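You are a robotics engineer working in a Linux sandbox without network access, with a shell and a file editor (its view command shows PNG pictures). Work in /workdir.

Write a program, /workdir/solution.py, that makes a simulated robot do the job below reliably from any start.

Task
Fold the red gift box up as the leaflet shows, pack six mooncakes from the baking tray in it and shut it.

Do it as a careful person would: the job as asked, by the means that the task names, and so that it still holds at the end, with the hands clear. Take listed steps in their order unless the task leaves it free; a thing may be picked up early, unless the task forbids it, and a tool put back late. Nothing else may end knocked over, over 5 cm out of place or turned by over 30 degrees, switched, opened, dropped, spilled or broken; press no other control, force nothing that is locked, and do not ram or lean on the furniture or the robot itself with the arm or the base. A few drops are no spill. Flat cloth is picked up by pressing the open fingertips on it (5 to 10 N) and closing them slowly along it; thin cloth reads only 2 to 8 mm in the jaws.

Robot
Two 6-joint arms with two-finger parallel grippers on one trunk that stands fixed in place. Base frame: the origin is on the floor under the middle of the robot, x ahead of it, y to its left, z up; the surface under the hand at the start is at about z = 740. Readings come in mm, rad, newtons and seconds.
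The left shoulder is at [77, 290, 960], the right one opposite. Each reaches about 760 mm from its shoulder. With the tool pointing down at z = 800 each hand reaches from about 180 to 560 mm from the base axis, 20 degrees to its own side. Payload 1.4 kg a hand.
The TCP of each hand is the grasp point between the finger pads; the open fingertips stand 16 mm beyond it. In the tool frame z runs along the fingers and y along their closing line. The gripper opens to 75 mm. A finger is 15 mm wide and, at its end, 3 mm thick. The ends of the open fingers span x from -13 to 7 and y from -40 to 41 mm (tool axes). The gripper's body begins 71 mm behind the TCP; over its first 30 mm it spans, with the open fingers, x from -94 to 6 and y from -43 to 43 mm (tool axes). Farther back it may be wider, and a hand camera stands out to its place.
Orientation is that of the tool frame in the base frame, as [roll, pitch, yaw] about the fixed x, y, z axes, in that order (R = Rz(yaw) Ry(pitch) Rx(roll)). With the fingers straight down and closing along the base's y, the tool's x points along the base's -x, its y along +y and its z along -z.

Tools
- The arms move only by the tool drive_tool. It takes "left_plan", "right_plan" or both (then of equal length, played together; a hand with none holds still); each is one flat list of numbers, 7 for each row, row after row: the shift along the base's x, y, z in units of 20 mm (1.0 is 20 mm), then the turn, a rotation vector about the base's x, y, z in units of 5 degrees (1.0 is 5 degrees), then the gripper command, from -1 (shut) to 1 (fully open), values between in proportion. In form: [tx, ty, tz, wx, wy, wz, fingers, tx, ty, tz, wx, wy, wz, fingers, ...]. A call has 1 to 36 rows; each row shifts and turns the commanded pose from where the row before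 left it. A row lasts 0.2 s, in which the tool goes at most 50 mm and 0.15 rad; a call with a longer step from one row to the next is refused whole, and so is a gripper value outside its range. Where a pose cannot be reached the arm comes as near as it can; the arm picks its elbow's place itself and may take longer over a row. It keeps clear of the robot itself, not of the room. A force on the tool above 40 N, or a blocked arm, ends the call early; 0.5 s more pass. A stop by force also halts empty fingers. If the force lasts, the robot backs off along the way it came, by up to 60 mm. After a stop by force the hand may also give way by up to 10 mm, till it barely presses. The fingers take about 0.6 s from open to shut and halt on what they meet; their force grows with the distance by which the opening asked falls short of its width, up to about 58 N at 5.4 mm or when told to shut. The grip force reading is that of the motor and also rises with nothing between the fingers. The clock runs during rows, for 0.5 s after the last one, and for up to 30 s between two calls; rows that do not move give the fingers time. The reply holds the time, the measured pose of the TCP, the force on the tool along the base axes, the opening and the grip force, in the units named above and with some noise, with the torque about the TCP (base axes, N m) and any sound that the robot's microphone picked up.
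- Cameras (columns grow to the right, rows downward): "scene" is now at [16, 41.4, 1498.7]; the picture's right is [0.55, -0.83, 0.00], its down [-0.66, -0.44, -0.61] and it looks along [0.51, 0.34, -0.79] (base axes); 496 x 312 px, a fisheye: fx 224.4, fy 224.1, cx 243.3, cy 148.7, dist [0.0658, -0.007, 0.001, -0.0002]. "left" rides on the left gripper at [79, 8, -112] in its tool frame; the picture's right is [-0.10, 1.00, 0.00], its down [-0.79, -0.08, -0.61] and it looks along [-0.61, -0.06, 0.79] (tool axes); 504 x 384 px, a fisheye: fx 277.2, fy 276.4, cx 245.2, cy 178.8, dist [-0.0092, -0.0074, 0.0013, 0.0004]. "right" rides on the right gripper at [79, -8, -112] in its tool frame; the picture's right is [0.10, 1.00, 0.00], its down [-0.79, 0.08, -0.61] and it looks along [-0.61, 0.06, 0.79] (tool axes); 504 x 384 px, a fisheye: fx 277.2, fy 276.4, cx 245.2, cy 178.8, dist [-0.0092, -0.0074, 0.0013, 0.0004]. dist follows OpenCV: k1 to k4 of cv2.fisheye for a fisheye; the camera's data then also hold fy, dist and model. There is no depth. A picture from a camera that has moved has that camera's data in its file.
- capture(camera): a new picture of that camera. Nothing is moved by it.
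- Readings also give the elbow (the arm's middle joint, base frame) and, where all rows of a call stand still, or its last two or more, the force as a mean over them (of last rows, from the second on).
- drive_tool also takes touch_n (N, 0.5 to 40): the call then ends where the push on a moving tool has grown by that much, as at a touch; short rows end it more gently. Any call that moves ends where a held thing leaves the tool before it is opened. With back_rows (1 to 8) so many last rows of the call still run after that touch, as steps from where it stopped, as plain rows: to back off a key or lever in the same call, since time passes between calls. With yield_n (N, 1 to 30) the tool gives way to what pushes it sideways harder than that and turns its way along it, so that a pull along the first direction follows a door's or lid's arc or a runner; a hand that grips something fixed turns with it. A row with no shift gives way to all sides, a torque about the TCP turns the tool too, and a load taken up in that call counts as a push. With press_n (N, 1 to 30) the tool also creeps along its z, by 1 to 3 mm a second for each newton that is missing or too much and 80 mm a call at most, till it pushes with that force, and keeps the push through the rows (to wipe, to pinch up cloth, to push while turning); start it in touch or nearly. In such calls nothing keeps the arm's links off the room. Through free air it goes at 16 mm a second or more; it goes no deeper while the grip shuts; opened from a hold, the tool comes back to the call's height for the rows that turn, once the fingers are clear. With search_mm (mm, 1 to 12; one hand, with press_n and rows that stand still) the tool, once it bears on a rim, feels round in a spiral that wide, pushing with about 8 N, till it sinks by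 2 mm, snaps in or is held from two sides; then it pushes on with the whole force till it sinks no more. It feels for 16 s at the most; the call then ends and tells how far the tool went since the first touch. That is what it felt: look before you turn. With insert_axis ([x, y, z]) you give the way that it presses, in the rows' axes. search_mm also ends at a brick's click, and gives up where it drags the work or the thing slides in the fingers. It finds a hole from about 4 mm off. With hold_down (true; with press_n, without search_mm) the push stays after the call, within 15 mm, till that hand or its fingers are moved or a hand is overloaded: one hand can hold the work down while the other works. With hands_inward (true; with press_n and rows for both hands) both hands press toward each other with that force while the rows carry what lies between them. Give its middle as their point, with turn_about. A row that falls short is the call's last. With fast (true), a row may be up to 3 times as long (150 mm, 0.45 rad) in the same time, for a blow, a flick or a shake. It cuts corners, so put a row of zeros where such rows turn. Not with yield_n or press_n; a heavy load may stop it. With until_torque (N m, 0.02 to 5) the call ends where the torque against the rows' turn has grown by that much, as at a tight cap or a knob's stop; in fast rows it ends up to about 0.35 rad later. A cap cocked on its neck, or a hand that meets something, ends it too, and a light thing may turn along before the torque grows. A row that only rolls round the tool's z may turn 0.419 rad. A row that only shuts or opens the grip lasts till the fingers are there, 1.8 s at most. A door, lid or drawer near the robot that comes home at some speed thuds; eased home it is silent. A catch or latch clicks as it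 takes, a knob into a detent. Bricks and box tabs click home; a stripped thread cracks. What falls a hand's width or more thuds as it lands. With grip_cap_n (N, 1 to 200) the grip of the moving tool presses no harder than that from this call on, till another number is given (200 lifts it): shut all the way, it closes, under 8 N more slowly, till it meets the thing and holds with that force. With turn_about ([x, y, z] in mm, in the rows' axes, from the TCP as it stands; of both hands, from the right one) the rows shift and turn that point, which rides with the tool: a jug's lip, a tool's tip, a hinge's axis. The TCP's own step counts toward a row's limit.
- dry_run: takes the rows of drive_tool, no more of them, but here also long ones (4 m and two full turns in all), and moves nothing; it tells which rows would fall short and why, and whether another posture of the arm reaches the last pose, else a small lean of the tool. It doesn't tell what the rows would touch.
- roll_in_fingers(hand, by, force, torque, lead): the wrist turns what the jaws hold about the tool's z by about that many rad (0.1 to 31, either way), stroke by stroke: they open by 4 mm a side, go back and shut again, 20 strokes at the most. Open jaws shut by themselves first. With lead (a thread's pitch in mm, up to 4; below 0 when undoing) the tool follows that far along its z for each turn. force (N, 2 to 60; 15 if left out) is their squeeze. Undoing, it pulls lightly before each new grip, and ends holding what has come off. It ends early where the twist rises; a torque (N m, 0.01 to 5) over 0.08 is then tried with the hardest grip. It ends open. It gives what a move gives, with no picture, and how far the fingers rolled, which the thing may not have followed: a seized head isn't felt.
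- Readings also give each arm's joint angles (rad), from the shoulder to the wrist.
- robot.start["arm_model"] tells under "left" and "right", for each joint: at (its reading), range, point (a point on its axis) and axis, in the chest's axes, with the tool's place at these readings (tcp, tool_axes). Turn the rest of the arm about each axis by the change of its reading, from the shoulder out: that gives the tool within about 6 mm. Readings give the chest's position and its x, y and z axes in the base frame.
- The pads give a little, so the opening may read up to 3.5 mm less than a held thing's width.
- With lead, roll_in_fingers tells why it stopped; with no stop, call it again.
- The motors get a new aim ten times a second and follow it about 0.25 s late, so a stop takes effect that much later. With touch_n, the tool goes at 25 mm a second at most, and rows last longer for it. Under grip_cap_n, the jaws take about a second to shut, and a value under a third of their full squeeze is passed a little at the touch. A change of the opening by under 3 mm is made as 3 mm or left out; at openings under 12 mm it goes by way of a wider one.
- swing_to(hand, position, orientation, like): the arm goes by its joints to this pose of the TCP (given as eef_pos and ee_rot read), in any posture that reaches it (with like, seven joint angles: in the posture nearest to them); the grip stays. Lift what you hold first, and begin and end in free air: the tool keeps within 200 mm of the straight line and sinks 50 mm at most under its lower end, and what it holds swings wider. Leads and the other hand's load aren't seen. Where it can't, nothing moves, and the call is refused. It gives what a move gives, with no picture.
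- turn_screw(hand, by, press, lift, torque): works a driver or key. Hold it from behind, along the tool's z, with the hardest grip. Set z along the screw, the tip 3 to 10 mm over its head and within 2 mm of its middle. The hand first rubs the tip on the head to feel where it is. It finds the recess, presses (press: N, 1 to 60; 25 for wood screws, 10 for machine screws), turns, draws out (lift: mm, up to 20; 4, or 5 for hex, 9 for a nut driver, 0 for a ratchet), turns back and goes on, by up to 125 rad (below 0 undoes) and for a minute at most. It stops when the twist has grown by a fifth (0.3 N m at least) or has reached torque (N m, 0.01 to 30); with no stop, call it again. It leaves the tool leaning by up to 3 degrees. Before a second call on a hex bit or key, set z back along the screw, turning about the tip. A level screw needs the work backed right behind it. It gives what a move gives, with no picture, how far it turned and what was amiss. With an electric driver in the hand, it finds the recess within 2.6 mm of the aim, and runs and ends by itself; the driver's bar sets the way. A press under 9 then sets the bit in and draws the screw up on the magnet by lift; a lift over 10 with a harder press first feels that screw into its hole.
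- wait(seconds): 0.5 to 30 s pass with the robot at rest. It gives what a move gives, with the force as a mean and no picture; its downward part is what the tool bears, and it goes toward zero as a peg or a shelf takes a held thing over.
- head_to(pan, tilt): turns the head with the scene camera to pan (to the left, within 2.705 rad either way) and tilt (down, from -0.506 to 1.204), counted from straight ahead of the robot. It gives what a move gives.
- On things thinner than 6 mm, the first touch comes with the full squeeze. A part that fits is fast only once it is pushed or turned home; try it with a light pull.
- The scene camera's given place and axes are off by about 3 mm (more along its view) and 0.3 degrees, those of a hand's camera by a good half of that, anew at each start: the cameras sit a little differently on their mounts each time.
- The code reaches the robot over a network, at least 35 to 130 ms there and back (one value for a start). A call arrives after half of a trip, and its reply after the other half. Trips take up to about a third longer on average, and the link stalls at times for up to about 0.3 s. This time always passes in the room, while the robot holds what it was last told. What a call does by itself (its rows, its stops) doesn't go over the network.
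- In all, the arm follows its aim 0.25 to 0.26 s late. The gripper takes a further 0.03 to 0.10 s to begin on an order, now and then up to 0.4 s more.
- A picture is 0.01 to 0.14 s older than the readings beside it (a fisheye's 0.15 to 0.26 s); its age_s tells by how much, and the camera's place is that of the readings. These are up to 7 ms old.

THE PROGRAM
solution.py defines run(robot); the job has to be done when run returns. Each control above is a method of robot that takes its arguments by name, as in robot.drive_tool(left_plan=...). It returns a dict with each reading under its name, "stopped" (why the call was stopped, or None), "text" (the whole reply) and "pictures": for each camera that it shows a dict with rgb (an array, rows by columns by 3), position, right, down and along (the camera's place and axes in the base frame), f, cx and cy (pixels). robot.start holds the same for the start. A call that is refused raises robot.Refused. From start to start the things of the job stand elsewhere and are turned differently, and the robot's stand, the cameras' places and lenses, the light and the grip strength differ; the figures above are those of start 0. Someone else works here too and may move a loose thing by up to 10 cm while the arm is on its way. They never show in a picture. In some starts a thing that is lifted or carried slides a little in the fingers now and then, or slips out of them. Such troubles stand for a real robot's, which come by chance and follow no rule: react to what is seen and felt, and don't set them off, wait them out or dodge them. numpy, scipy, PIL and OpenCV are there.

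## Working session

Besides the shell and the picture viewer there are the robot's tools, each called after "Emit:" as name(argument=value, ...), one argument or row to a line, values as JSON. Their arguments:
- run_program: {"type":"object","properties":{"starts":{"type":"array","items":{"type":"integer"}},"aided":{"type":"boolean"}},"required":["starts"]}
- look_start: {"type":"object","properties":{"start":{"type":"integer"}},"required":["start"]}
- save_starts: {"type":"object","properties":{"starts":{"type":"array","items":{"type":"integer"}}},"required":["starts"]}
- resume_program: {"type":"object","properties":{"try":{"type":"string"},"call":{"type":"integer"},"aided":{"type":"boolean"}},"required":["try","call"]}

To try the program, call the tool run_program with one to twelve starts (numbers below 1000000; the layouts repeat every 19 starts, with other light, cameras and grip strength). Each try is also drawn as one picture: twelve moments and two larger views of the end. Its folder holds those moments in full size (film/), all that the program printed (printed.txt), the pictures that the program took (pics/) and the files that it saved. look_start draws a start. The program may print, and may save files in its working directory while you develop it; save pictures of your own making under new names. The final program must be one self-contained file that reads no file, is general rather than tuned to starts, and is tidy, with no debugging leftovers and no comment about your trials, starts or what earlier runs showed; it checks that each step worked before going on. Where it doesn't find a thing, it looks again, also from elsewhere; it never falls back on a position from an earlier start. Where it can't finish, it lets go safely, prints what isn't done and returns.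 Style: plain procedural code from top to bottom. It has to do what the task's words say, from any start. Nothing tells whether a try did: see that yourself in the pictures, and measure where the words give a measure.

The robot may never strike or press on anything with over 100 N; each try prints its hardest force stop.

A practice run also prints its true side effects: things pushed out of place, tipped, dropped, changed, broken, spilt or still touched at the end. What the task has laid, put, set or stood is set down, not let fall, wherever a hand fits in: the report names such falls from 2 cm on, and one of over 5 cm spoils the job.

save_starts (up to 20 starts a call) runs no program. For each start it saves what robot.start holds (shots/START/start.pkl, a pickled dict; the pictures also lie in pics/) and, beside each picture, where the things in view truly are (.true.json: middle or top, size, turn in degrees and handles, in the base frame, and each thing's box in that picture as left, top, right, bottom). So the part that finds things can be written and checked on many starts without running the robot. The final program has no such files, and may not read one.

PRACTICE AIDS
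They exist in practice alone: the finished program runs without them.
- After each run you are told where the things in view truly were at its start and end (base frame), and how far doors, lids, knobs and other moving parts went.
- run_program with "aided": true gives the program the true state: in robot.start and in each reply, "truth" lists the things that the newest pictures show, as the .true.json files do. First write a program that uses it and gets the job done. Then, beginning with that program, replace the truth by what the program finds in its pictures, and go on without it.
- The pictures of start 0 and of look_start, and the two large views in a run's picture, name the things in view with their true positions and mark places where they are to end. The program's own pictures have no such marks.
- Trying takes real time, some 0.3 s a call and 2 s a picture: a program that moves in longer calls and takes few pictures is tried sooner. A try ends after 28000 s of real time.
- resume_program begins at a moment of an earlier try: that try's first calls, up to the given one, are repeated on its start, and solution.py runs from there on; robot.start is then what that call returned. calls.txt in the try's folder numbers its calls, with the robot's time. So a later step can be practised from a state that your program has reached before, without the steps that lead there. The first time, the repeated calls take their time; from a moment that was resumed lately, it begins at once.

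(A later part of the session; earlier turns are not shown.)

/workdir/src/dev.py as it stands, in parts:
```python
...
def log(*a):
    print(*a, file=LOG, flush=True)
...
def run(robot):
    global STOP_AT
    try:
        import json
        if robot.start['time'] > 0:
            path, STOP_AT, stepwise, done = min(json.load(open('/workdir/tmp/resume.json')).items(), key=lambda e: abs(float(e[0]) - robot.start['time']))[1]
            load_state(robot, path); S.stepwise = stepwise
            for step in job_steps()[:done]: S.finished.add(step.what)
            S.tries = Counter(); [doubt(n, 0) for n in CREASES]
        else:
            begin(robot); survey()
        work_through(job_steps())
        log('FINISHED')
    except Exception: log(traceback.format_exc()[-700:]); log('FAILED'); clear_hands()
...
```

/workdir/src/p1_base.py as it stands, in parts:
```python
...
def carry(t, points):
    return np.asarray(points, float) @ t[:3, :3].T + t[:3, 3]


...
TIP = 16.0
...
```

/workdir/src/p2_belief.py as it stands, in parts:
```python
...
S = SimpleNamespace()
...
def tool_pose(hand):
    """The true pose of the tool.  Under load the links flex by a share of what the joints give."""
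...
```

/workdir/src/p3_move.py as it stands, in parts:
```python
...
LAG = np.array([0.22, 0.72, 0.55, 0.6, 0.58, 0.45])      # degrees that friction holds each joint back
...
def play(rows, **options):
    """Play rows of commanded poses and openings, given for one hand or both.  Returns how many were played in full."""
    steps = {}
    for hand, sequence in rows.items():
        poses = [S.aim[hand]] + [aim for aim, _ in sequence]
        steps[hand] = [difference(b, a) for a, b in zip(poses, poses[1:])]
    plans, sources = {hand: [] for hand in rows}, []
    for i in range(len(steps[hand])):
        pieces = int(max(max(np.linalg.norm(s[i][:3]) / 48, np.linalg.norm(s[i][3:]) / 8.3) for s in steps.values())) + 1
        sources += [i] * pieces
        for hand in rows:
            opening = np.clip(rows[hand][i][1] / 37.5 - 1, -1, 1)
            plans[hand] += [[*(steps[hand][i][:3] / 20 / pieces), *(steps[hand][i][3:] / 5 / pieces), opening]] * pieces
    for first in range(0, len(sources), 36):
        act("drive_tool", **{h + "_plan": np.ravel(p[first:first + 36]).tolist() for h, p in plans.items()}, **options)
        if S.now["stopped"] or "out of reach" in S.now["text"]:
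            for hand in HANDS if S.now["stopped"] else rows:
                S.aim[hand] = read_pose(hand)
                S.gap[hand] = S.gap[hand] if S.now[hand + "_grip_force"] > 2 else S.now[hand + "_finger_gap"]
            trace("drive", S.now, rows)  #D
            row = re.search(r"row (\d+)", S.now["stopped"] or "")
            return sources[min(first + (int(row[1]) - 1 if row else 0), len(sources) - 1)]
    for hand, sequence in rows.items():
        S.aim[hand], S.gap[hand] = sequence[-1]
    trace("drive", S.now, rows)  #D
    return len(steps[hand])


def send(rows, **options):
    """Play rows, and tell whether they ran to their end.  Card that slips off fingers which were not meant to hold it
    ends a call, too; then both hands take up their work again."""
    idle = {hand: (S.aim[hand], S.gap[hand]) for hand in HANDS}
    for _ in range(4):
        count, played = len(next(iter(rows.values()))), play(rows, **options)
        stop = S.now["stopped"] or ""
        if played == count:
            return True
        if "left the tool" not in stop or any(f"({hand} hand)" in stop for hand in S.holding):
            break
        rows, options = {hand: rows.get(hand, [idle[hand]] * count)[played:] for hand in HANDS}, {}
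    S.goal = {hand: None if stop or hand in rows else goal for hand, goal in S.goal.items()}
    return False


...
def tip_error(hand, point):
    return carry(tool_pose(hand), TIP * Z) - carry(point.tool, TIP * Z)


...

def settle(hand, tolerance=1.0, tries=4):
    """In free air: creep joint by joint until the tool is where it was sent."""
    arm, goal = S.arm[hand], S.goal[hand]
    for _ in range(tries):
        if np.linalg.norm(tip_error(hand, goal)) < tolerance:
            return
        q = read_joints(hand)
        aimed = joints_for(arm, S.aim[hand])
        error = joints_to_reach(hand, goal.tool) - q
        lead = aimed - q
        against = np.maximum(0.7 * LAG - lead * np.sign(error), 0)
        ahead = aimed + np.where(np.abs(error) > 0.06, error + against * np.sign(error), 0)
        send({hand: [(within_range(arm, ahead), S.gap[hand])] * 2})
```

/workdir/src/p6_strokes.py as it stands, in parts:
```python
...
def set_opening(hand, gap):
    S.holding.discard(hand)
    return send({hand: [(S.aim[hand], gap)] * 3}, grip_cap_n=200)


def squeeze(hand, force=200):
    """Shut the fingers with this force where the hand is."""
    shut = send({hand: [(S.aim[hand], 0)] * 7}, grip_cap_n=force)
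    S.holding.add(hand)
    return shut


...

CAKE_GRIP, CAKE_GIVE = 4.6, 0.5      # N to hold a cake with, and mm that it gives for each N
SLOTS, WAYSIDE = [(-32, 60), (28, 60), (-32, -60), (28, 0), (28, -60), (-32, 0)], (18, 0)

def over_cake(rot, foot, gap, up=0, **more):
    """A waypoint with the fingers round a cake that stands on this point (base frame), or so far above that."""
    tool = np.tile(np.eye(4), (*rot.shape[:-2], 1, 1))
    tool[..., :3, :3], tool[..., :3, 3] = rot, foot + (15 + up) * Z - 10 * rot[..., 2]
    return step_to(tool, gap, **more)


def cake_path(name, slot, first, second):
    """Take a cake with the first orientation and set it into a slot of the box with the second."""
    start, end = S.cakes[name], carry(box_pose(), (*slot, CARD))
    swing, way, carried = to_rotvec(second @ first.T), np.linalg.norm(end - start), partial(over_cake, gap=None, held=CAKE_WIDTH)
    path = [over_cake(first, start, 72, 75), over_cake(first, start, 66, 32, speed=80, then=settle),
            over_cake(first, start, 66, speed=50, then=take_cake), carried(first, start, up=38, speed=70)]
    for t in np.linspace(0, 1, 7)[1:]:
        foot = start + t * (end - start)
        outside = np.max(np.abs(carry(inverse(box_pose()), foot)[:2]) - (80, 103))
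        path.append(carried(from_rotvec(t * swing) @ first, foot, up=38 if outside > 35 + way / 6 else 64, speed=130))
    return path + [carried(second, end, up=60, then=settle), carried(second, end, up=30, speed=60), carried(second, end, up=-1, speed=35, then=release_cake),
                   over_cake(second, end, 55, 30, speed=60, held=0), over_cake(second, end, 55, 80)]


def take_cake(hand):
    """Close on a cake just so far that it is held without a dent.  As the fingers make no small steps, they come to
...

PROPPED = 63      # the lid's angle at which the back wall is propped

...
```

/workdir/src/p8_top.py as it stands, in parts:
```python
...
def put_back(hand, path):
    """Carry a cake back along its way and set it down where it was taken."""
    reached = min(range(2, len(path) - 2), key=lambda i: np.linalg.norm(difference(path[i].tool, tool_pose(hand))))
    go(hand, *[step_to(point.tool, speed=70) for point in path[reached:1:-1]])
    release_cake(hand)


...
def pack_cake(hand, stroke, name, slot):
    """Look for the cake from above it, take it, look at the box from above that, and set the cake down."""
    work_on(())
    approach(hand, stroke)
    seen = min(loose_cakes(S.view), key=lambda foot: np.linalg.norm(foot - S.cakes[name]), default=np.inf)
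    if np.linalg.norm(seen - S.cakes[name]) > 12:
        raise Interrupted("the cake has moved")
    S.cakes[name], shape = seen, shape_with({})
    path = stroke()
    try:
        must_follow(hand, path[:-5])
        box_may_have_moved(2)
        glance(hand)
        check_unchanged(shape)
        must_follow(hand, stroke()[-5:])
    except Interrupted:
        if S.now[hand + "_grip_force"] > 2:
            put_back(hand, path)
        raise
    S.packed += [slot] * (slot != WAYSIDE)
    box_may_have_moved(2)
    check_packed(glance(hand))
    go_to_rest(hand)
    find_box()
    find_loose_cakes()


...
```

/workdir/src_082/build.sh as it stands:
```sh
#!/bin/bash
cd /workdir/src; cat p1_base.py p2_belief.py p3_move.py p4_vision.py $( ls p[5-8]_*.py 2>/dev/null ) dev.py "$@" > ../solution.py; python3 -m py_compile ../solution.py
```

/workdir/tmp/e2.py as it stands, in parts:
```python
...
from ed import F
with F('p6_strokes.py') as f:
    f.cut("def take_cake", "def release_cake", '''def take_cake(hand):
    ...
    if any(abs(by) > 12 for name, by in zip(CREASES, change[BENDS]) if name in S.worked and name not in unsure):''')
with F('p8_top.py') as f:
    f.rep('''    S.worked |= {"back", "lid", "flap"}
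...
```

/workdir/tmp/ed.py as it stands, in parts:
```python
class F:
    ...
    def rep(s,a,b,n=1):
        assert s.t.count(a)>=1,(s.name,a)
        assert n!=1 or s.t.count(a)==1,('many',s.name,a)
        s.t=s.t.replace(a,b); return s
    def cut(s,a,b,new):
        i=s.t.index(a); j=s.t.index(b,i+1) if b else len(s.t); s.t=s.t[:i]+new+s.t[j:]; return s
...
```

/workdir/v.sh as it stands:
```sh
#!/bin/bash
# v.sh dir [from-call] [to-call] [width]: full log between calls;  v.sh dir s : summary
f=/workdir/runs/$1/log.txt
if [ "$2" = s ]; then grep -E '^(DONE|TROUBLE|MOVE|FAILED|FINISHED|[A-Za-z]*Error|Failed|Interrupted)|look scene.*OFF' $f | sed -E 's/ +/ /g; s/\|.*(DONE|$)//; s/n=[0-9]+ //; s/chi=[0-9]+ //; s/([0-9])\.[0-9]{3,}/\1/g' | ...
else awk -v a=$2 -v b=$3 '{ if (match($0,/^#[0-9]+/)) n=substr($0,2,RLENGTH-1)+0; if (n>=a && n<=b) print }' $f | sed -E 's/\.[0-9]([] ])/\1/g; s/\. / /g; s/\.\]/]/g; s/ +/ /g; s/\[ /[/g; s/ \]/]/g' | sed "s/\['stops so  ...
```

```bash
cd /workdir/src; cat p4_vision.py
```

```text
# ---------------------------------------------------------------- seeing

def project(view, points):
    """Pixels of base-frame points in a fisheye picture."""
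    q = (np.asarray(points, float) - view.pose[:3, 3]) @ view.pose[:3, :3]
    r = np.hypot(q[..., 0], q[..., 1]) + 1e-9
    a = np.arctan2(r, q[..., 2])
    d = a * np.polyval([*view.dist[::-1], 1], np.minimum(a, 1.6) ** 2) / r
    return view.centre + view.focal * q[..., :2] * d[..., None]


def rays(view, pixels):
    p = (np.asarray(pixels, float) - view.centre) / view.focal
    d = np.linalg.norm(p, axis=-1) + 1e-9
    a = d
    for _ in range(8):
        a = d / np.polyval([*view.dist[::-1], 1], a ** 2)
    return np.concatenate([p * (np.sin(a) / d)[..., None], np.cos(a)[..., None]], -1) @ view.pose[:3, :3].T


def on_level(view, pixels, z):
    r = rays(view, pixels)
    return view.pose[:3, 3] + r * ((z - view.pose[2, 3]) / np.minimum(r[..., 2], -1e-3))[..., None]


def camera_pose(view, mean):
    """Where the camera truly stood, under these values of the belief."""
    if view.name == "scene":
        return view.given @ nudged(np.eye(4), mean[HEAD])
    hidden = mean[ARMS[view.name]]
    tool = true_tool(S.arm[view.name], view.q, view.read, view.sense, hidden)
    return tool @ inverse(view.read) @ view.given @ nudged(np.eye(4), hidden[SEAT])


def fill_hull(mask, view, corners):
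    """Mark in a mask what a convex body covers."""
    t = np.linspace(0, 1, 5)[:, None, None, None]
    points = (corners[:, None] * t + corners[None] * (1 - t)).reshape(-1, 3)
    points = points[unit(points - view.pose[:3, 3]) @ view.pose[:3, 2] > 0.1]
    if len(points) > 3:
        cv2.fillConvexPoly(mask, cv2.convexHull(project(view, points).round().astype(np.int32)), 1)


def robot_mask(view):
    """The pixels that the robot itself may cover, and the lens's black corners."""
    mask = np.zeros(view.rgb.shape[:2], np.uint8)
    for hand in HANDS:
        tool, parts = tool_pose(hand), gripper_parts(S.now[hand + "_finger_gap"])
        for part in parts[:-1] if hand == view.name else parts:
            fill_hull(mask, view, carry(tool, part))
        if hand != view.name:
            links = arm_spheres(hand, tool[None], 0)[0, len(HAND_RADII):]
            for a, b in zip(links, links[1:]):
                fill_hull(mask, view, np.vstack([a + 34 * CUBE, b + 34 * CUBE]))
    if view.name == "scene":
        for y in range(-350, 400, 100):
            fill_hull(mask, view, CUBE * (90, 50, 14) + (89, y, 848))
    black = (cv2.blur(view.rgb.max(2), (3, 3)) < 10).astype(np.uint8)
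    return cv2.dilate(mask | black, np.ones((5, 5) if view.name == "scene" else (9, 9), np.uint8)) > 0


def take_picture(name):
    """A picture with its camera's pose and the robot's mask."""
    reply = ask("capture", camera=name)
    shot = reply["pictures"][name]
    axes = Rotation.from_matrix(np.transpose([shot["right"], shot["down"], shot["along"]])).as_matrix()
    view = SimpleNamespace(name=name, rgb=np.asarray(shot["rgb"]), given=pose(axes, shot["position"]), dist=shot["dist"],
                           focal=np.array([shot["f"], shot["fy"]]), centre=np.array([shot["cx"], shot["cy"]]))
    if name != "scene":
        view.q, view.read, view.sense = read_joints(name), read_pose(name), S.sense[name].copy()
    view.pose = camera_pose(view, S.mean)
    view.hidden = robot_mask(view)
    trace("picture", reply, view)  #D
    return with_colours(view)


def with_colours(view):
    """Add maps of the red card and of its cut edges, which show as thin tan lines."""
    view.smooth = gaussian_filter(view.rgb.astype(np.float32), (0.6, 0.6, 0))
    r, g, b = np.moveaxis(view.smooth, 2, 0)
    view.red = (r - g > 0.38 * r) & (r - g > 12) & (g - b < 0.5 * (r - g))
    view.warm = r - b > 0.25 * r + 2
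    tan = np.clip(gaussian_filter(60 + 500 * (g - b) / (r + 20), 0.8), 0, 255)
    near_card = cv2.dilate(view.red.view(np.uint8), np.ones((9, 9), np.uint8))
    view.lines = (tan - cv2.medianBlur(tan.astype(np.uint8), 19)) * near_card
    view.near_line = cv2.dilate(view.lines, np.ones((7, 7), np.uint8)) > LINE
    return view


def edge_samples():
    """Points round each panel of the flat blank: panel, place, outward direction, and whether the card is cut there."""
    samples, outlines = [], [panel.outline.astype(np.float32) for panel in PANELS.values()]
    for index, outline in enumerate(outlines):
        for a, b in zip(outline, np.roll(outline, -1, 0)):
            length, along = np.linalg.norm(b - a), unit(b - a)
            for s in np.linspace(3, length - 3, int(length / 5)) if length > 8 else ():
                place, out = a + s * along, along[::-1] * (-1, 1)
                samples.append((index, *place, *out, all(cv2.pointPolygonTest(each, tuple(place + out), False) < 0 for each in outlines)))
    samples = np.array(samples)
    return samples[:, 0].astype(int), samples[:, 1:3], samples[:, 3:5], samples[:, 5] > 0


EDGE_PANEL, EDGE_PLACE, EDGE_OUT, EDGE_CUT = edge_samples()
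PANEL_LOW, PANEL_HIGH = (np.array([pick(panel.outline, 0) for panel in PANELS.values()]) for pick in (np.min, np.max))
LINE = 11      # the contrast from which a tan line counts


def placed_panels(box, angles):
    """The pose of each panel in the base frame, as one array."""
    return box_pose(box) @ np.array(list(panel_poses(dict(zip(CREASES, angles))).values()))


def box_silhouette(view, panels):
    """The box as it would look: for each pixel (at twice the resolution) whether card covers it."""
    mask = np.zeros(np.multiply(view.rgb.shape[:2], 2), np.uint8)
    t = np.linspace(0, 1, 8, endpoint=False)[None, :, None]
    for place, panel in zip(panels, PANELS.values()):
        rim = (panel.outline[:, None] * (1 - t) + np.roll(panel.outline, -1, 0)[:, None] * t).reshape(-1, 2)
        for z in (0, CARD / 2, CARD):
            pixels = project(view, carry(place, np.c_[rim, np.full(len(rim), z)]))
            cv2.fillPoly(mask, [np.round(32 * pixels + 8).astype(np.int32)], 1, shift=4)
    return mask


def at_pixels(image, pixels, order=0, outside=0):
    return map_coordinates(image, [pixels[..., 1], pixels[..., 0]], order=order, cval=outside)


def on_panels(places, local):
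    """Points given each in its own panel's frame, in the base frame."""
    return np.einsum("nij,nj->ni", places[:, :3, :3], local) + places[:, :3, 3]


def in_sight(view, panels, points):
    """Whether no panel stands between the camera and each point."""
    eye, ends = (np.einsum("kji,...kj->...ki", panels[:, :3, :3], p[..., None, :] - panels[:, :3, 3]) for p in (view.pose[:3, 3], points))
    way = unit(eye - ends)
    far = (CARD / 2 - ends[..., 2]) / (way[..., 2] + 1e-9)
    crossing = ends[..., :2] + far[..., None] * way[..., :2]
    return ~((far > 4) & (crossing > PANEL_LOW - 1).all(-1) & (crossing < PANEL_HIGH + 1).all(-1)).any(1)


def bordered(panels, points):
    """Whether each of these points, one for each edge sample, lies in another panel than the sample's own."""
    local = np.einsum("kji,nkj->nki", panels[:, :3, :3], points[:, None] - panels[:, :3, 3])
    inside = (np.abs(local[..., 2] - CARD / 2) < CARD) & (local[..., :2] > PANEL_LOW).all(-1) & (local[..., :2] < PANEL_HIGH).all(-1)
    return (inside & (np.arange(len(panels)) != EDGE_PANEL[:, None])).any(1)


def edge_points(view, panels, card=None):
    """The edge samples that show in this view, as the box's outline or as a tan line: panel, place in it, pixel,
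    outward normal, and whether it is a line."""
    places, card = panels[EDGE_PANEL], box_silhouette(view, panels) if card is None else card

    def point(flat, z):
        return on_panels(places, np.c_[flat, np.broadcast_to(z, len(flat))])
    middle, outward = point(EDGE_PLACE, CARD / 2), point(EDGE_PLACE + EDGE_OUT, CARD / 2)
    centre, along = (project(view, p) for p in (middle, point(EDGE_PLACE + EDGE_OUT[:, ::-1] * (1, -1), CARD / 2)))
    normal = unit((along - centre)[:, ::-1] * (1, -1))
    normal *= np.sign(((project(view, outward) - centre) * normal).sum(1))[:, None]
    half_width = ((project(view, point(EDGE_PLACE, CARD)) - centre) * normal).sum(1)
    line = EDGE_CUT & (np.abs(half_width) > 0.9) & (((outward - middle) * (view.pose[:3, 3] - middle)).sum(1) > 0)
    z = np.where(line, CARD / 2, np.where(half_width > 0, CARD, 0))
    pixels = project(view, point(EDGE_PLACE, z))
    clear, outline = np.linalg.norm(along - centre, axis=1) > 0.08, True
    for s, covered in ((-1.5, 1), (1.5, 0), (3.5, 0)):
        outline &= at_pixels(card, 2 * (pixels + s * normal) + 0.5, outside=2) == covered
        clear &= at_pixels(view.hidden.view(np.uint8), pixels + s * normal, outside=1) == 0
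    shown = line & in_sight(view, panels, middle) & ~bordered(panels, point(EDGE_PLACE + 4.5 * EDGE_OUT, CARD / 2))
    outline &= ~line & (cdist(pixels, pixels[shown]) > np.abs(half_width[shown]) + 5).all(1)
    good = clear & (shown | outline)
    return EDGE_PANEL[good], np.c_[EDGE_PLACE, z][good], pixels[good], normal[good], line[good]


def find_lines(view, pixels, normals, reach):
    """Along each normal, the nearest tan line within reach: offset, and whether found."""
    s = np.arange(-np.ceil(reach.max()) - 4, np.ceil(reach.max()) + 5)
    across = pixels[:, None] + s[None, :, None] * normals[:, None]
    strength = np.mean([at_pixels(view.lines, across + k * normals[:, None, ::-1] * (1, -1), 1) for k in (-2, 0, 2)], 0)
    score = np.where((strength > LINE) & (np.abs(s) <= reach[:, None]), np.sqrt(np.abs(strength)) / (1 + (s / reach[:, None]) ** 2), 0)
    best = np.clip(score.argmax(1), 4, len(s) - 5)
    window = strength[np.arange(len(best))[:, None], best[:, None] + np.arange(-4, 5)]
    weights = np.maximum(window - 0.5 * window.max(1, keepdims=True), 0) + 1e-6
    return s[best] + weights @ np.arange(-4, 5) / weights.sum(1), score.max(1) > 0


def find_edges(view, pixels, normals, reach):
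    """Along each normal, the nearest place within reach where red card ends: offset, and whether found."""
    s = np.arange(-np.ceil(reach.max()) - 3, np.ceil(reach.max()) + 3.1, 0.5)
    line = pixels[:, None] + s[None, :, None] * normals[:, None]
    r, g, b = (at_pixels(view.smooth[..., i], line, 1, np.nan) for i in range(3))
    red, hidden = r - g, at_pixels(view.hidden.view(np.uint8), line, outside=1) > 0
    share = red / (r + 8)
    ends = (share[:, :-10] > 0.36) & (g - b < 0.5 * red)[:, :-10] & (red[:, 10:] < 0.45 * red[:, :-10]) & (share[:, 10:] < 0.27)
    ends &= ~hidden[:, 10:] & ~hidden[:, :-10] & (np.abs(s[5:-5]) <= reach[:, None])
    score = np.where(ends, np.nan_to_num(red[:, 4:-6] - red[:, 6:-4]) / (1 + (s[5:-5] / reach[:, None]) ** 2), 0)
    best = score.argmax(1)
    window = red[np.arange(len(best))[:, None], best[:, None] + np.arange(11)]
    inside = (window - window[:, -1:]) / (window[:, :1] - window[:, -1:] + 1e-6)
    offset = s[best] - 0.25 + 0.5 * np.clip(inside, -0.2, 1.2).sum(1)
    return np.nan_to_num(offset), (score.max(1) > 0) & np.isfinite(offset)


def fit_box(view):
    """Fit camera pose, box pose and creases to the box's outline in a picture, starting from the belief."""
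    view.pose = start = camera_pose(view, S.mean)
    link = np.zeros((26, 110))
    link[6:, :20] = np.eye(20)
    for i in np.arange(110)[HEAD if view.name == "scene" else ARMS[view.name]]:
        link[:6, i] = difference(camera_pose(view, S.mean + 0.1 * np.eye(110)[i]), start) / 0.1
    prior = link @ S.cov @ link.T + 1e-6 * np.eye(26)
    firm, spread, y = np.linalg.inv(prior), prior, np.zeros(26)

    def place(y):
        view.pose = nudged(start, y[:6])
        return placed_panels(S.mean[BOX] + y[6:12], S.mean[BENDS] + y[12:])
    for shrink in (1, 0.7, 0.5, 0.35, 0.2, 0.1, 0, 0):
        panel, local, pixels, normals, line = edge_points(view, place(y))
        if len(panel) < 12:
            view.pose = start
            return None
        jac = np.empty((len(panel), 26))
        for i in range(26):
            moved = project(view, on_panels(place(y + 0.05 * np.eye(26)[i])[panel], local))
            jac[:, i] = ((moved - pixels) * normals).sum(1) / 0.05
        unsure = np.sqrt(np.einsum("ni,ij,nj->n", jac, spread + shrink ** 2 * prior, jac))
        reach = np.clip(2.5 * unsure, 2.5, 40)
        offset, found = np.where(line, find_lines(view, pixels, normals, reach), find_edges(view, pixels, normals, reach))
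        step = np.zeros(26)
        for scale in (1, 0.5, 0.25, 0.15):
            weight = found / (1 + ((offset - jac @ step) / np.maximum(scale * reach, 0.5)) ** 2) ** 2
            information = (jac.T * weight) @ jac
            spread = np.linalg.inv(firm + information)
            step = spread @ (jac.T @ (weight * offset) - firm @ y)
        y = y + step
    place(y)
    agree = (found > 0) & (np.abs(offset - jac @ step) < 1.2 + 0.6 * line)
    return SimpleNamespace(y=y, gain=S.cov @ link.T @ firm, shrink=prior - spread, agree=agree, panel=panel,
                           pixels=pixels, line=line, surprise=y @ firm @ y)


def accept(fit):
    S.mean = S.mean + fit.gain @ fit.y
    S.cov = S.cov - fit.gain @ fit.shrink @ fit.gain.T
    S.cov = (S.cov + S.cov.T) / 2


def finger_rims(gap):
    """Points on the outline of both fingers as their own camera sees it (tool frame), and the way along it."""
    rims = []
    for s in (1, -1):
        corners = np.array([(6, 22, -50), (6, 7, -13), (6, 1.7, TIP), (6, 0, TIP), (-6, 0, TIP), (-28, 0, -13)])
        corners = (corners + (0, gap / 2, 0)) * (1, s, 1)
        for i, count in ((0, 6), (1, 12), (4, 12)):
            a, b = corners[i], corners[i + 1]
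            rims += [(a + t * (b - a), s * unit(b - a)) for t in np.linspace(0.15, 0.85, count)]
    return np.array(rims)[:, 0], np.array(rims)[:, 1]


def fit_fingers(view):
    """Learn how the camera sits on its hand from the fingers' outline against the red card."""
    index = np.arange(110)[ARMS[view.name]][SEAT]
    points, along = finger_rims(S.now[view.name + "_finger_gap"])
    prior, y, mount = S.cov[np.ix_(index, index)], np.zeros(6), inverse(view.read) @ view.given

    def pixels(y, points):
        lens = SimpleNamespace(**{**vars(view), "pose": mount @ nudged(np.eye(4), S.mean[index] + y)})
        return project(lens, points)
    bare = SimpleNamespace(smooth=view.smooth, hidden=np.zeros_like(view.hidden))
    for reach in (9, 5, 2.5):
        here = pixels(y, points)
        inward = unit((pixels(y, points + along) - here)[:, ::-1] * (1, -1))
        offset, found = find_edges(bare, here, inward, np.full(len(here), reach))
        jac = np.transpose([((pixels(y + 0.05 * e, points) - here) * inward).sum(1) / 0.05 for e in np.eye(6)])
        weight = found / (1 + (2 * offset / reach) ** 2) ** 2
        spread = np.linalg.inv(np.linalg.inv(prior) + (jac.T * weight) @ jac)
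        y = y + spread @ (jac.T @ (weight * offset) - np.linalg.solve(prior, y))
    if found.sum() > 15:
        accept(SimpleNamespace(y=y, gain=S.cov[:, index] @ np.linalg.inv(prior), shrink=prior - spread))


def search_box(view):
    """Roughly where on the table the box is, with its creases as believed, by the red area it covers."""
    small = view.red[::2, ::2].astype(np.float32) - 0.5
    small[view.hidden[::2, ::2]] = 0
    points = []
    for place, panel in zip(panel_poses(bends()).values(), PANELS.values()):
        low, high = panel.outline.min(0), panel.outline.max(0)
        grid = np.mgrid[low[0] + 4:high[0]:16, low[1] + 4:high[1]:16].reshape(2, -1).T
        grid = grid[[cv2.pointPolygonTest(panel.outline.astype(np.float32), tuple(p), False) > 0 for p in grid]]
        points.append(carry(place, np.c_[grid, np.zeros(len(grid))]))
    points = np.vstack(points)
    best = (-np.inf, None)
    places = np.mgrid[150:640:12, -150:480:12].reshape(2, -1).T
    for yaw in range(-60, 110, 5):
        cloud = points @ turn(Z, yaw).T + TABLE * Z
        score = at_pixels(small, project(view, cloud[None] + np.c_[places, 0 * places[:, 0]][:, None]) / 2).sum(1)
        best = max(best, (score.max(), (*places[score.argmax()], yaw)))
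    return dict(zip(("x", "y", "yaw"), best[1]))


def misfit(view, shape):
    """How much tells against the box having this pose and these creases, in square mm: card where there is none,
    red where no card is, and tan lines that are missing."""
    panels = placed_panels(shape[BOX], shape[BENDS])
    card = box_silhouette(view, panels)
    *_, pixels, _, line = edge_points(view, panels, card)
    card = cv2.blur(25 * card, (5, 5))[::2, ::2]
    wrong = np.count_nonzero(np.where(card == 25, ~view.warm, (card == 0) & view.red) & ~view.hidden)
    lines = np.where(at_pixels(view.near_line.view(np.uint8), pixels[line]), -1, 1).sum()
    return wrong * (np.linalg.norm(view.given[:3, 3] - view.subject) / view.focal[0]) ** 2 + 25 * lines


def suppose(view, belief, changes):
    """What becomes of a belief with these guesses put in and the box fitted anew, and how well it suits the picture."""
    S.mean, S.cov = belief.mean.copy(), belief.cov.copy()
    expect(changes, 8)
    fit = fit_box(view)
    if fit:
        accept(fit)
    view.pose = camera_pose(view, S.mean)
    return SimpleNamespace(mean=S.mean, cov=S.cov, misfit=misfit(view, S.mean) + (15 * fit.surprise if fit else 0),
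                           agreement=fit.agree.mean() if fit else 0, fit=fit)


def sightings(fit, panels):
    """For the edge samples of these panels, whether each was found where the fit has it."""
    return fit.agree[np.isin(fit.panel, [list(PANELS).index(name) for name in panels])]


def rim_points(panels):
    return on_panels(panels[EDGE_PANEL], np.c_[EDGE_PLACE, np.zeros(len(EDGE_PLACE))])


def other_angles(view, fit):
    """For panels whose edges are not where they are believed, the two best changes of a single crease."""
    astray = [name for name in CREASES if 3 * np.count_nonzero(~sightings(fit, [name])) > max(len(sightings(fit, [name])), 8)]
    now, options = bends(), []
    for name in {*astray, *(PANELS[name].parent for name in astray)} & S.worked - {"floor", "top"}:
        shapes = {angle: shape_with({name: angle}) for angle in range(-45 if "ear" in name else 0, 121, 5) if not locked(name)}
        options += sorted((misfit(view, shape) + 2 * abs(angle - now[name]), name, angle) for angle, shape in shapes.items()
                          if rim_points(placed_panels(shape[BOX], shape[BENDS]))[:, 2].min() > TABLE - 8)[:1]
    return [{name: angle} for _, name, angle in sorted(options) if abs(angle - now[name]) > 2][:2]


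def to_be_seen(changes):
    """Note for changed creases how many of their edge samples must yet be seen."""
    hidden = DOUBLE_WALL if bends()["front"] > 78 else ()
    S.unseen.update({name: 8 for name in CREASES if name in changes and PANELS[name].parent not in changes and name not in hidden})


FRONT_SPRUNG = [{"front": 52, "top": top, "inner": inner} for top, inner in ((0, 0), (54, 5), (54, 28), (54, 60))]


def recognise(view):
    """Find the box in a picture and learn from it, though it may have been moved, have sprung open or be in another of
    the guessed states.  Returns the share of its edges that was found."""
    S.view, view.subject, prior = view, S.mean[:3], SimpleNamespace(mean=S.mean, cov=S.cov)
    guesses = S.guesses + FRONT_SPRUNG * int(S.clicks < 2 and ("inner" in S.worked or bends()["top"] > 20))
    best, changes = suppose(view, prior, {}), {}
    for _ in range(5):
        if not best.fit or best.agreement > 0.985:
            break
        S.mean, view.pose = best.mean, camera_pose(view, best.mean)
        options = [guess for guess in guesses if guess and not guess.keys() & changes.keys()]
        options += [search_box(view)] if view.name == "scene" and best.agreement < 0.8 and "x" not in changes else []
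        options += other_angles(view, best.fit) if best.agreement > 0.45 else []
        trials = [(suppose(view, prior, {**changes, **option}), option) for option in options]
        trial, option = min(trials, key=lambda pair: pair[0].misfit, default=(best, {}))
        if option: log('   alt', round(best.misfit), round(best.agreement, 2), '->', round(trial.misfit), round(trial.agreement, 2), {k: round(v) for k, v in option.items()})  #D
        if trial.misfit > best.misfit - 150:
            break
        best, changes = trial, {**changes, **option}
    S.mean, S.cov = prior.mean, prior.cov
    if best.agreement > 0.65:
        S.mean, S.cov = best.mean, best.cov
        to_be_seen(changes)
        for name in S.unseen:
            found = sightings(best.fit, with_children(name))
            S.unseen[name] -= (2 * found.sum() - len(found)) / (4 if view.name == "scene" else 1)
        S.unseen = {name: min(count, 8) for name, count in S.unseen.items() if count > 0}
    view.pose = camera_pose(view, S.mean)
    trace("seen", best.fit, view)  #D
    return best.agreement if best.fit else 0.8


def look(name):
    view = take_picture(name)
    if name != "scene" and S.now[name + "_finger_gap"] > 70:
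        fit_fingers(view)
    return recognise(view)


CAKES, CAKE_WIDTH, CAKE_HEIGHT = 6, 49.0, 25.0
AROUND = np.array([turn(Z, a)[0] for a in range(0, 360, 15)])


def cake_scores(view, orange, feet):
    """How well the orange pixels show the outline of a cake that stands on each of these points."""
    ring = feet[:, None] + 24 * AROUND
    far = ((ring - view.pose[:3, 3]) * AROUND).sum(-1) > 0
    inner, outer, top = (at_pixels(orange, project(view, feet[:, None] + radius * AROUND + height * Z), 1, np.nan)
                         for radius, height in ((19, CAKE_HEIGHT * far[..., None]), (28, CAKE_HEIGHT * far[..., None]), (12, CAKE_HEIGHT)))
    edge = inner * (1 - outer)
    seen = np.isfinite(edge).sum(1)
    return np.where(seen > 14, np.nansum(edge, 1) / (seen + 1) * np.nan_to_num(top, nan=0.8).mean(1) ** 2, 0)


def find_cakes(view):
    """The points on which mooncakes stand."""
    r, g, b = np.moveaxis(view.smooth, 2, 0)
    hue = (g - b) / (r - b + 1e-3)
    warm = (r - b > 0.4 * r + 4) & (hue > 0.24)
    yellow = cv2.blur((warm & (hue > 0.63)).astype(np.float32), (7, 7)) > 0.5
    orange = np.where(view.hidden, np.nan, warm).astype(np.float32)
    feet = np.mgrid[130:800:5, -450:550:5, TABLE + 3.5:TABLE + 4].reshape(3, -1).T
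    feet = feet[at_pixels(orange * ~yellow, project(view, feet + CAKE_HEIGHT * Z)) == 1]
    scores, cakes = cake_scores(view, orange, feet), []
    while len(feet) and scores.max() > 0.4:
        near = feet[scores.argmax()] + np.mgrid[-7:8, -7:8, 0:1].reshape(3, -1).T
        weights = cake_scores(view, orange, near)
        cakes.append(np.average(near, 0, np.maximum(weights - 0.85 * weights.max(), 0)))
        scores[np.linalg.norm(feet - cakes[-1], axis=1) < 42] = 0
    return cakes


def leaflet_place(across, up):
    """A point of the leaflet, which leans back on its foot, in the frame of that foot."""
    return np.array([across, 0.45 * up - 96, 0.89 * up])


DRAWINGS = [(w, h) for w in (-150, -50, 50, 150) for h in (142, 230)] + [(-102, 48), (102, 48)]
INKED = [leaflet_place(w + a, h + b) for w, h in DRAWINGS for a, b in ((-20, -6), (20, 6), (0, 14), (0, -14))]
PLAIN = ([leaflet_place(w, h) for w in range(-200, 201, 50) for h in (98, 186, 280)]
         + [leaflet_place(w, h) for w in range(-200, 201, 100) for h in (120, 165, 210, 255)]
         + [leaflet_place(w, h) for w in (-185, -20, 20, 185) for h in (25, 65)])


def find_leaflet(views):
    """The pose of the leaflet's foot, found by its ten red drawings, or None."""
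    inks = []
    for view in views:
        red = (view.smooth[..., 0] - view.smooth[..., 1]) / (view.smooth[..., 0] + 8)
        box = cv2.dilate(box_silhouette(view, placed_panels(S.mean[BOX], S.mean[BENDS]))[::2, ::2], np.ones((15, 15), np.uint8))
        inks.append(np.where(view.hidden | (box > 0), np.nan, np.clip((red - np.median(red) - 0.08) / 0.1, 0, 1)))

    def best_of(places, yaw):
        score = 0
        for view, ink in zip(views, inks):
            inked, plain = (at_pixels(ink, project(view, points @ turn(Z, yaw).T + places[:, None]), outside=np.nan) for points in (INKED, PLAIN))
            score = score + np.nansum(2 * inked - 1, 1) - np.nansum(plain, 1)
        return score.max(), yaw, tuple(places[score.argmax()])
    anywhere, around = np.mgrid[100:900:14, 300:900:14, TABLE:TABLE + 1].reshape(3, -1).T, np.mgrid[-15:16:3, -15:16:3, 0:1].reshape(3, -1).T
    rough = sorted(best_of(anywhere, yaw) for yaw in range(-120, -15, 6))[-4:]
    score, yaw, place = max(best_of(place + around, yaw + more) for _, yaw, place in rough for more in (-3, -1, 1, 3))
    log('leaflet', round(score, 2), np.array(place[:2]), yaw)  #D
    return pose(turn(Z, yaw), place) if score > 10 else None


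def note_leaflet(foot):
    board = foot @ pose(turn(X, -27), leaflet_place(0, 150)) @ pose(place=10 * Y)
    S.things["leaflet"], S.things["leaflet's foot"] = block(board, (440, 40, 320)), block(foot, (440, 210, 8))


def note_tray(cakes):
    """The tray lies under the two rows of cakes."""
    middle = np.mean(cakes, 0)
    along = np.linalg.svd(np.subtract(cakes, middle))[2][0]
    S.things["tray"] = block(pose(np.column_stack([along, np.cross(Z, along), Z]), middle + 2.5 * Z), (270, 190, 12))


def note_cakes(cakes):
    """Keep the cakes that are not packed, given by name and foot, among the things on the table."""
    S.things = {name: thing for name, thing in S.things.items() if name not in S.cakes}
    S.cakes = dict(cakes)
    S.things.update({name: cake_block(foot, CAKE_WIDTH) for name, foot in S.cakes.items()})
```

```bash
cd /workdir; cat tmp/x_grip.py | head -50; cat s.sh f.sh; grep -n "release\|in box\|=====" runs/085_start9/log.txt | cut -c1-150 | head -50
```

```text
def g(hand): return f"{S.now[hand+'_finger_gap']:.1f}/{S.now[hand+'_grip_force']:.1f}" + ('!' if S.now['stopped'] else '')
def to(hand, gap, **o):
    for v in (gap + 6.6, gap + 3.3): play({hand: [(S.aim[hand], v)] * 2}, grip_cap_n=200)
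    play({hand: [(S.aim[hand], gap)] * 4}, **o); return g(hand)
def cap(hand, f, start=53, end=0):
    play({hand: [(S.aim[hand], start)] * 2}, grip_cap_n=200)
    play({hand: [(S.aim[hand], end)] * 7}, grip_cap_n=f); return g(hand)
def turned(h, k):
    a = S.aim[h]; play({h: [(a, 64)] * 2}, grip_cap_n=200); S.aim[h] = S.aim[h]
    play({h: [(nudged(a, np.r_[(-1) ** k * 4 * a[:3, 1], 0, 0, 0]), 64)] * 2})
TESTS = [lambda h: [(turned(h, k), cap(h, 3.5, 64))[1] for k in range(11)]] * 5
def take_cake(hand):
    log('RESULT', hand, *TESTS.pop(0)(hand)); set_opening(hand, 62); return False
def work_through(steps):
    for name in sorted(S.cakes, key=lambda n: -S.cakes[n][0]):
        try: min((plan_cake(name, s) for s in (SLOTS[0], WAYSIDE)), key=lambda p: p.cost).make()
        except Interrupted as e: log(e); clear_hands()
#!/bin/bash
# s.sh dir [from-call] [to-call]: one line for each attempt
python3 - "$@" <<'PY'
import sys,re
d=sys.argv[1]; a=int(sys.argv[2]) if len(sys.argv)>2 else 0; b=int(sys.argv[3]) if len(sys.argv)>3 else 1e9
n=0; cur=None; out=[]; seen={}; start={}
def flush():
    if cur and a<=cur[1]<=b:
        ch=' '.join(f'{k}={v}' for k,v in seen.items() if abs(v-start.get(k,0))>=4)
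        print(f'#{cur[1]}',cur[0],*cur[2],'|',ch,cur[3])
for l in open(f'/workdir/runs/{d}/log.txt'):
    m=re.match(r'#(\d+)',l)
    if m: n=int(m.group(1))
    if l.startswith('====='):
        flush(); start=dict(seen); cur=[''.join(w[0] for w in l.split()[1:] if w!='the'),n,[],'']
    elif cur:
        if l.startswith('TROUBLE'): cur[2].append(f'!{"".join(w[0] for w in l.split()[2:])}@{n}')
        elif l.startswith('MOVE'): cur[2].append('mv')
        elif l.startswith('UNSEEN'): cur[2].append('un')
        elif l.startswith('HEARD'): cur[2].append(l.split(None,2)[2].strip()[:14])
        elif ' look ' in l:
            for k,v in re.findall(r'(\w+)=(-?\d+)(?= |$)',l.split('|')[1]): seen[k]=int(v)
            m=re.search(r'OFF (.*?) \|',l); cur[3]=' '.join('~'+x for x in m.group(1).split() if abs(eval(x.split('=')[1].replace('/','-(')+')'))>8) if m else ''
    if re.match(r'FINISHED|FAILED|\w*Error|Failed',l): flush(); cur=None; print(l.strip()[:100])
PY
#!/bin/bash
# f.sh dir from to [width] [keep-regex]
/workdir/v.sh $1 $2 $3 400 | grep -v '^ alt' | sed -E 's/box=\[[^]]*\]//; s/ t=[0-9]+//; s/ gap 0 [0-9]+//; s/ tip / /; s/ +/ /g' | python3 -c "
import sys,re
k='${5:-.}'
for l in sys.stdin:
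    a,b,c=l.rstrip().partition('|')
    if l.startswith('wait'): a,b,c='wait','|',l[4:]
    print((a+b+' '.join(w for w in c.split() if re.match(k,w)))[:${4:-150}])"
1:===== packing mooncake 2
17:   release, off by [-2.7 -3.2  0.3]
21:   in box [25.4 58.2]
25:===== packing mooncake 3
43:   release, off by [-0.5  1.   0.8]
47:   in box [-36.5 -61.4]
51:===== packing mooncake 4
70:   release, off by [-1.8 -1.2  2.2]
74:   in box [-34.2  60.4]
75:   in box [25.2  3.6]
76:   in box [25.5 56.8]
80:===== packing mooncake 5
94:   release, off by [-2.6  1.  -0.7]
98:   in box [-37.1 -62.8]
99:   in box [ 27.2 -55.9]
103:===== packing mooncake 6
122:===== packing mooncake 6
139:===== packing mooncake 6
158:===== packing mooncake 6
177:   release, off by [-1.9 -1.2  1.5]
181:   in box [24.2  2.1]
182:   in box [24.4 58.3]
183:   in box [ 26.8 -55.1]
187:===== shutting the lid
```

```bash
cd /workdir; ./f.sh 085_start9 0 600 130 'zzz' | sed -n 1,24p
```

```text
===== packing mooncake 2
#576 r [-57 -349 91] e [-2 0 2] [] F [-4 2 -0] gap 71 0 |
#577 look right n=125 ok=0.98 chi=3 mis=-25 box [382 151 38] err [-0 4 1] |
#579 r [-51 -353 47] e [-1 1 1] [] F [0 0 2] gap 65 0 |
#580 r [-52 -353 45] e [-2 1 -0] [] F [-1 1 0] gap 65 0 |
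#581 r [-53 -353 41] e [-3 1 -4] [] F [-3 2 0] gap 65 0 |
#582 r [-50 -354 46] e [0 0 0] [] F [5 -3 -0] gap 65 0 |
#583 r [-52 -353 15] e [-2 1 1] [] F [0 -1 1] gap 65 0 |
#584 r [-52 -353 14] e [-2 1 0] [] F [-0 1 2] gap 47 2 |
#585 r [-52 -353 14] e [-2 1 0] [] F [-1 0 2] gap 46 5 |
#586 r [-33 58 76] e [-3 -2 -0] [] F [0 0 -0] gap 46 5 |
#587 look right n=142 ok=0.87 chi=2 mis=387 box [381 150 38] err [-1 3 1] |
#588 r [-29 60 74] e [0 -0 2] [] F [-2 -1 1] gap 46 5 |
#589 r [-30 60 70] e [-1 0 -2] [] F [-3 -1 -0] gap 46 5 |
#590 r [-29 60 71] e [0 0 -0] [] F [0 -1 -1] gap 46 5 |
#591 r [-33 59 11] e [-4 -0 0] [] F [0 -0 1] gap 46 5 |
 release, off by [-2 -3 0]
#592 r [-33 59 11] e [-4 -0 0] [] F [-1 -0 0] gap 55 0 |
#593 r [-33 58 85] e [-3 -1 -7] [] F [3 0 -0] gap 55 0 |
#594 look right n=137 ok=0.93 chi=0 mis=-27 box [382 150 37] err [-0 3 0] |
 in box [25 58]
#595 r [-355 -316 244] e [-1 3 0] [] F [2 -1 0] gap 74 0 |
#596 look scene n=406 ok=1.00 chi=1 mis=5882 box [382 150 37] err [-0 3 0] |
DONE packing mooncake 2 call 601 t 1383 |
```

```bash
cd /workdir/src; cat > /workdir/tmp/e1.py <<'EOF'
import sys; sys.path.insert(0,'/workdir/tmp')
from ed import F
with F('p6_strokes.py') as f:
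    f.cut('CAKE_GRIP, CAKE_GIVE', 'def over_cake', '''CAKE_GRIP = 3.0      # N that hold a cake without a dent
SLOTS, WAYSIDE = [(-26, 57), (34, 57), (-26, -57), (34, 0), (34, -57), (-26, 0)], (18, 0)


''')
    f.cut('def take_cake', 'PROPPED = 63', '''def take_cake(hand):
    """Close gently on a cake, and tell whether it is between the fingers."""
    if set_opening(hand, 54) and squeeze(hand, CAKE_GRIP) and holds_cake(hand):
        return True
    open_gently(hand, 62)
    return False


def holds_cake(hand):
    return hand in S.holding and 40 < S.now[hand + "_finger_gap"] < 52


def open_gently(hand, gap):
    """Open the fingers, keeping the limit on their force until they are open."""
    S.holding.discard(hand)
    return send({hand: [(S.aim[hand], gap)] * 5})


def release_cake(hand):
    settle(hand)
    log('   release, off by', carry(tool_pose(hand), TIP * Z) - carry(S.goal[hand].tool, TIP * Z))  #D
    return holds_cake(hand) and open_gently(hand, 55)


''')
    f.rep("carried(second, end, up=60, then=settle), carried(second, end, up=30, speed=60), carried(second, end, up=-1, speed=35, then=release_cake)",
          "carried(second, end, up=60), carried(second, end, up=30, speed=60), carried(second, end, speed=35, then=release_cake)")
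with F('p3_move.py') as f:
    f.rep('S.gap[hand] if S.now[hand + "_grip_force"] > 2 else', 'S.gap[hand] if hand in S.holding or S.now[hand + "_grip_force"] > 2 else')
    f.rep("def settle(hand, tolerance=1.0, tries=4):", "def settle(hand):")
    f.rep('''    for _ in range(tries):
        if np.linalg.norm(tip_error(hand, goal)) < tolerance:
            return
''', '''    for _ in range(4):
        if np.linalg.norm(tip_error(hand, goal) * (1, 1, 0.4)) < 1.5:
            return
''')
    f.rep("0.7 * LAG - lead", "0.55 * LAG - lead")
with F('p8_top.py') as f:
    f.rep('''        if S.now[hand + "_grip_force"] > 2:
            put_back(hand, path)
''', '''        if holds_cake(hand):
            put_back(hand, path)
''')
EOF
python3 /workdir/tmp/e1.py; grep -n "S.goal\[hand\]" p3_move.py p6_strokes.py | head -20; ./build.sh; ls /workdir/tmp | tr '\n' ' '
```

```text
p3_move.py:40:    last = S.goal[hand] or step_to(tool_pose(hand))
p3_move.py:102:            last = path[i - 1] if i else S.goal[hand] or step_to(tool_pose(hand))
p3_move.py:111:        S.goal[hand] = path[-1]
p3_move.py:134:    return bool(np.linalg.norm(tip_error(hand, S.goal[hand])) < 11)
p3_move.py:139:    arm, goal = S.arm[hand], S.goal[hand]
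p6_strokes.py:268:    goal, last = S.goal[hand], np.inf
p6_strokes.py:412:    log('   release, off by', carry(tool_pose(hand), TIP * Z) - carry(S.goal[hand].tool, TIP * Z))  #D
a.out a.png a.txt b.out b.txt ba.py ba2.py cal.py cal2.py cal_006_start0.pkl cal_006_start3.pkl cs.pkl d1.txt d2.txt d3.txt dream.py dry.pkl dry1.py dry2.py e1.py e2.py e30.py e31.py e32.py e33.py ed.py errs.py geo.py kin.py lay.png lay.py load.txt log.txt m.png m0.out m1.out m1.py m10.py m2.py m3.py m4.py m5.py m6.py m7.py m8.py m9.py m_left.png m_right.png m_scene.png map0.txt map1.txt mini.py mont.py o0.png o1.png o1.py o1.txt o2.py o2.txt o3.py o4.py o5.py o6a.txt o6b.txt o_080_start13.txt o_080_start3.txt off.py ortho.jpg ortho.png ortho2.py p3_old.py p6_draft.py resume.json rs.py s0_left.png s0_right.png s0_scene.png showmap.py t1.py t2.py t3.out t3.py t4.py t5.py t6.py t7.py t8.py t9.py tan.py truth2.pkl v526_right.jpg v545_scene.jpg v552_left.jpg v570_scene.jpg v577_right.jpg v590_scene.jpg v597_right.jpg v600_scene.jpg v607_right.jpg v618_scene.jpg v639_right.jpg v646_scene.jpg v661_right.jpg v679_right.jpg v686_scene.jpg vt.py wl.py x_grip.py 
```

```bash
cd /workdir/src; cat > /workdir/tmp/e1.py <<'EOF'
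import sys; sys.path.insert(0,'/workdir/tmp')
from ed import F
with F('p8_top.py') as f:
    f.rep("    release_cake(hand)\n", "    open_gently(hand, 62)\n")
with F('p6_strokes.py') as f:
    f.rep("    log('   release, off by', carry(tool_pose(hand), TIP * Z) - carry(S.goal[hand].tool, TIP * Z))  #D\n", "")
EOF
python3 /workdir/tmp/e1.py; ./build.sh; cat /workdir/tmp/rs.py; cat /workdir/tmp/resume.json; ls /workdir/runs/082_start9/state_* | tr '\n' ' '
```

```text
# rs.py DIR CALL STOP stepwise [done]
import sys,json,os
d,c,stop,sw=sys.argv[1:5]; p='/workdir/tmp/resume.json'
j=json.load(open(p)) if os.path.exists(p) else {}
t=open(f'/workdir/runs/{d}/calls.txt').read().split('\n')[int(c)-1].split(); assert t[0]==c,t
j={k:v for k,v in j.items() if abs(float(k)-float(t[1]))>0.5}
j[t[1]]=[f'/workdir/runs/{d}/state_{c}.pkl',None if stop=='-' else stop,int(sw),int(sys.argv[5]) if len(sys.argv)>5 else 0]
assert os.path.exists(j[t[1]][0]); json.dump(j,open(p,'w')); print(t[1],j[t[1]])
{"1226.8": ["/workdir/runs/082_start7/state_572.pkl", "starting the back wall", 1, 0], "995.3": ["/workdir/runs/082_start7/state_456.pkl", "starting the back wall", 1, 0], "1342.9": ["/workdir/runs/082_start9/state_575.pkl", null, 0, 0]}/workdir/runs/082_start9/state_131.pkl /workdir/runs/082_start9/state_170.pkl /workdir/runs/082_start9/state_197.pkl /workdir/runs/082_start9/state_21.pkl /workdir/runs/082_start9/state_237.pkl /workdir/runs/082_start9/state_264.pkl /workdir/runs/082_start9/state_275.pkl /workdir/runs/082_start9/state_334.pkl /workdir/runs/082_start9/state_351.pkl /workdir/runs/082_start9/state_362.pkl /workdir/runs/082_start9/state_390.pkl /workdir/runs/082_start9/state_40.pkl /workdir/runs/082_start9/state_438.pkl /workdir/runs/082_start9/state_473.pkl /workdir/runs/082_start9/state_499.pkl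 /workdir/runs/082_start9/state_509.pkl /workdir/runs/082_start9/state_524.pkl /workdir/runs/082_start9/state_56.pkl /workdir/runs/082_start9/state_575.pkl /workdir/runs/082_start9/state_94.pkl 
```

Emit:
resume_program(
  try="082_start9",
  call=575,
  aided=true,
)

```text
start 9: the program ran to its end; ended at 1613 s after 171 calls; force stops 0; side effects: none; picture: runs/088_start9/film.png
truly, at the start (base frame, mm): red gift box middle [385.0, 110.0, 741.0], turned -25.0 degrees; mooncake middle [613.0, -220.0, 756.0], turned -133.0 degrees; red gift box inside top [386.0, 112.0, 743.0], turned -25.0 degrees; mooncake middle [668.0, -162.0, 756.0], turned -116.0 degrees; mooncake middle [555.0, -166.0, 756.0], turned -99.0 degrees; mooncake middle [497.0, -111.0, 756.0], turned -65.0 degrees; mooncake middle [552.0, -52.0, 756.0], turned -48.0 degrees; mooncake middle [610.0, -107.0, 756.0], turned -82.0 degrees; red gift box left front ear middle [227.0, 71.0, 741.0], turned to -0.0 degrees (shut 90.0, open 0.0); red gift box front wall middle [342.0, 19.0, 741.0], turned to -0.0 degrees (shut 90.0, open 0.0); red gift box left side middle [271.0, 164.0, 741.0], turned to 0.0 degrees (shut 90.0, open 0.0); red gift box wall top middle [330.0, -6.0, 741.0], turned to -0.0 degrees (shut 90.0, open 0.0); red gift box inner wall middle [318.0, -31.0, 741.0], turned to -0.0 degrees (shut 90.0, open 0.0); red gift box left back ear middle [314.0, 255.0, 741.0], turned to 0.0 degrees (shut 90.0, open 0.0); red gift box back wall middle [428.0, 202.0, 741.0], turned to -0.0 degrees (shut 90.0, open 0.0); red gift box right front ear middle [455.0, -36.0, 741.0], turned to -0.0 degrees (shut 90.0, open 0.0)
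truly, at the end (base frame, mm): red gift box inside top [382.0, 144.0, 743.0], turned -52.0 degrees; gift box leaflet middle [246.0, 591.0, 873.0], turned -46.0 degrees; red gift box left side middle [319.0, 223.0, 766.0], turned to 90.2 degrees (shut 90.0, open 0.0); red gift box left lid wing middle [327.0, 220.0, 769.0], turned to 100.6 degrees (shut 90.0, open 0.0); red gift box lid middle [386.0, 147.0, 787.0], turned to 95.0 degrees (shut 90.0, open 0.0); red gift box back wall middle [442.0, 191.0, 766.0], turned to 87.6 degrees (shut 90.0, open 0.0); red gift box wall top middle [322.0, 98.0, 791.0], turned to 89.7 degrees (shut 90.0, open 0.0); red gift box front wall middle [320.0, 96.0, 766.0], turned to 89.4 degrees (shut 90.0, open 0.0); baking tray middle [583.0, -137.0, 746.0], turned 47.0 degrees; red gift box right lid wing middle [441.0, 73.0, 769.0], turned to 102.6 degrees (shut 90.0, open 0.0); red gift box right side middle [442.0, 63.0, 766.0], turned to 91.5 degrees (shut 90.0, open 0.0)
truly, parts that move: red gift box left front ear turns from 90 (shut) to 0 (open) degrees: -0 at the start, -68.4 to 163.3 on the way, 89.6 at the end; red gift box front wall turns from 90 (shut) to 0 (open) degrees: -0 at the start, -0 to 91 on the way, 89.4 at the end; red gift box left side turns from 90 (shut) to 0 (open) degrees: 0 at the start, 0 to 157.7 on the way, 90.2 at the end; red gift box wall top turns from 90 (shut) to 0 (open) degrees: -0 at the start, -0 to 97.5 on the way, 89.7 at the end; red gift box inner wall turns from 90 (shut) to 0 (open) degrees: -0 at the start, -0 to 108.3 on the way, 89.4 at the end; red gift box left back ear turns from 90 (shut) to 0 (open) degrees: 0 at the start, -68.4 to 158.2 on the way, 89.5 at the end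; red gift box back wall turns from 90 (shut) to 0 (open) degrees: -0 at the start, -1.3 to 90.5 on the way, 87.6 at the end; red gift box right front ear turns from 90 (shut) to 0 (open) degrees: -0 at the start, -11.2 to 161.6 on the way, 89.6 at the end
```

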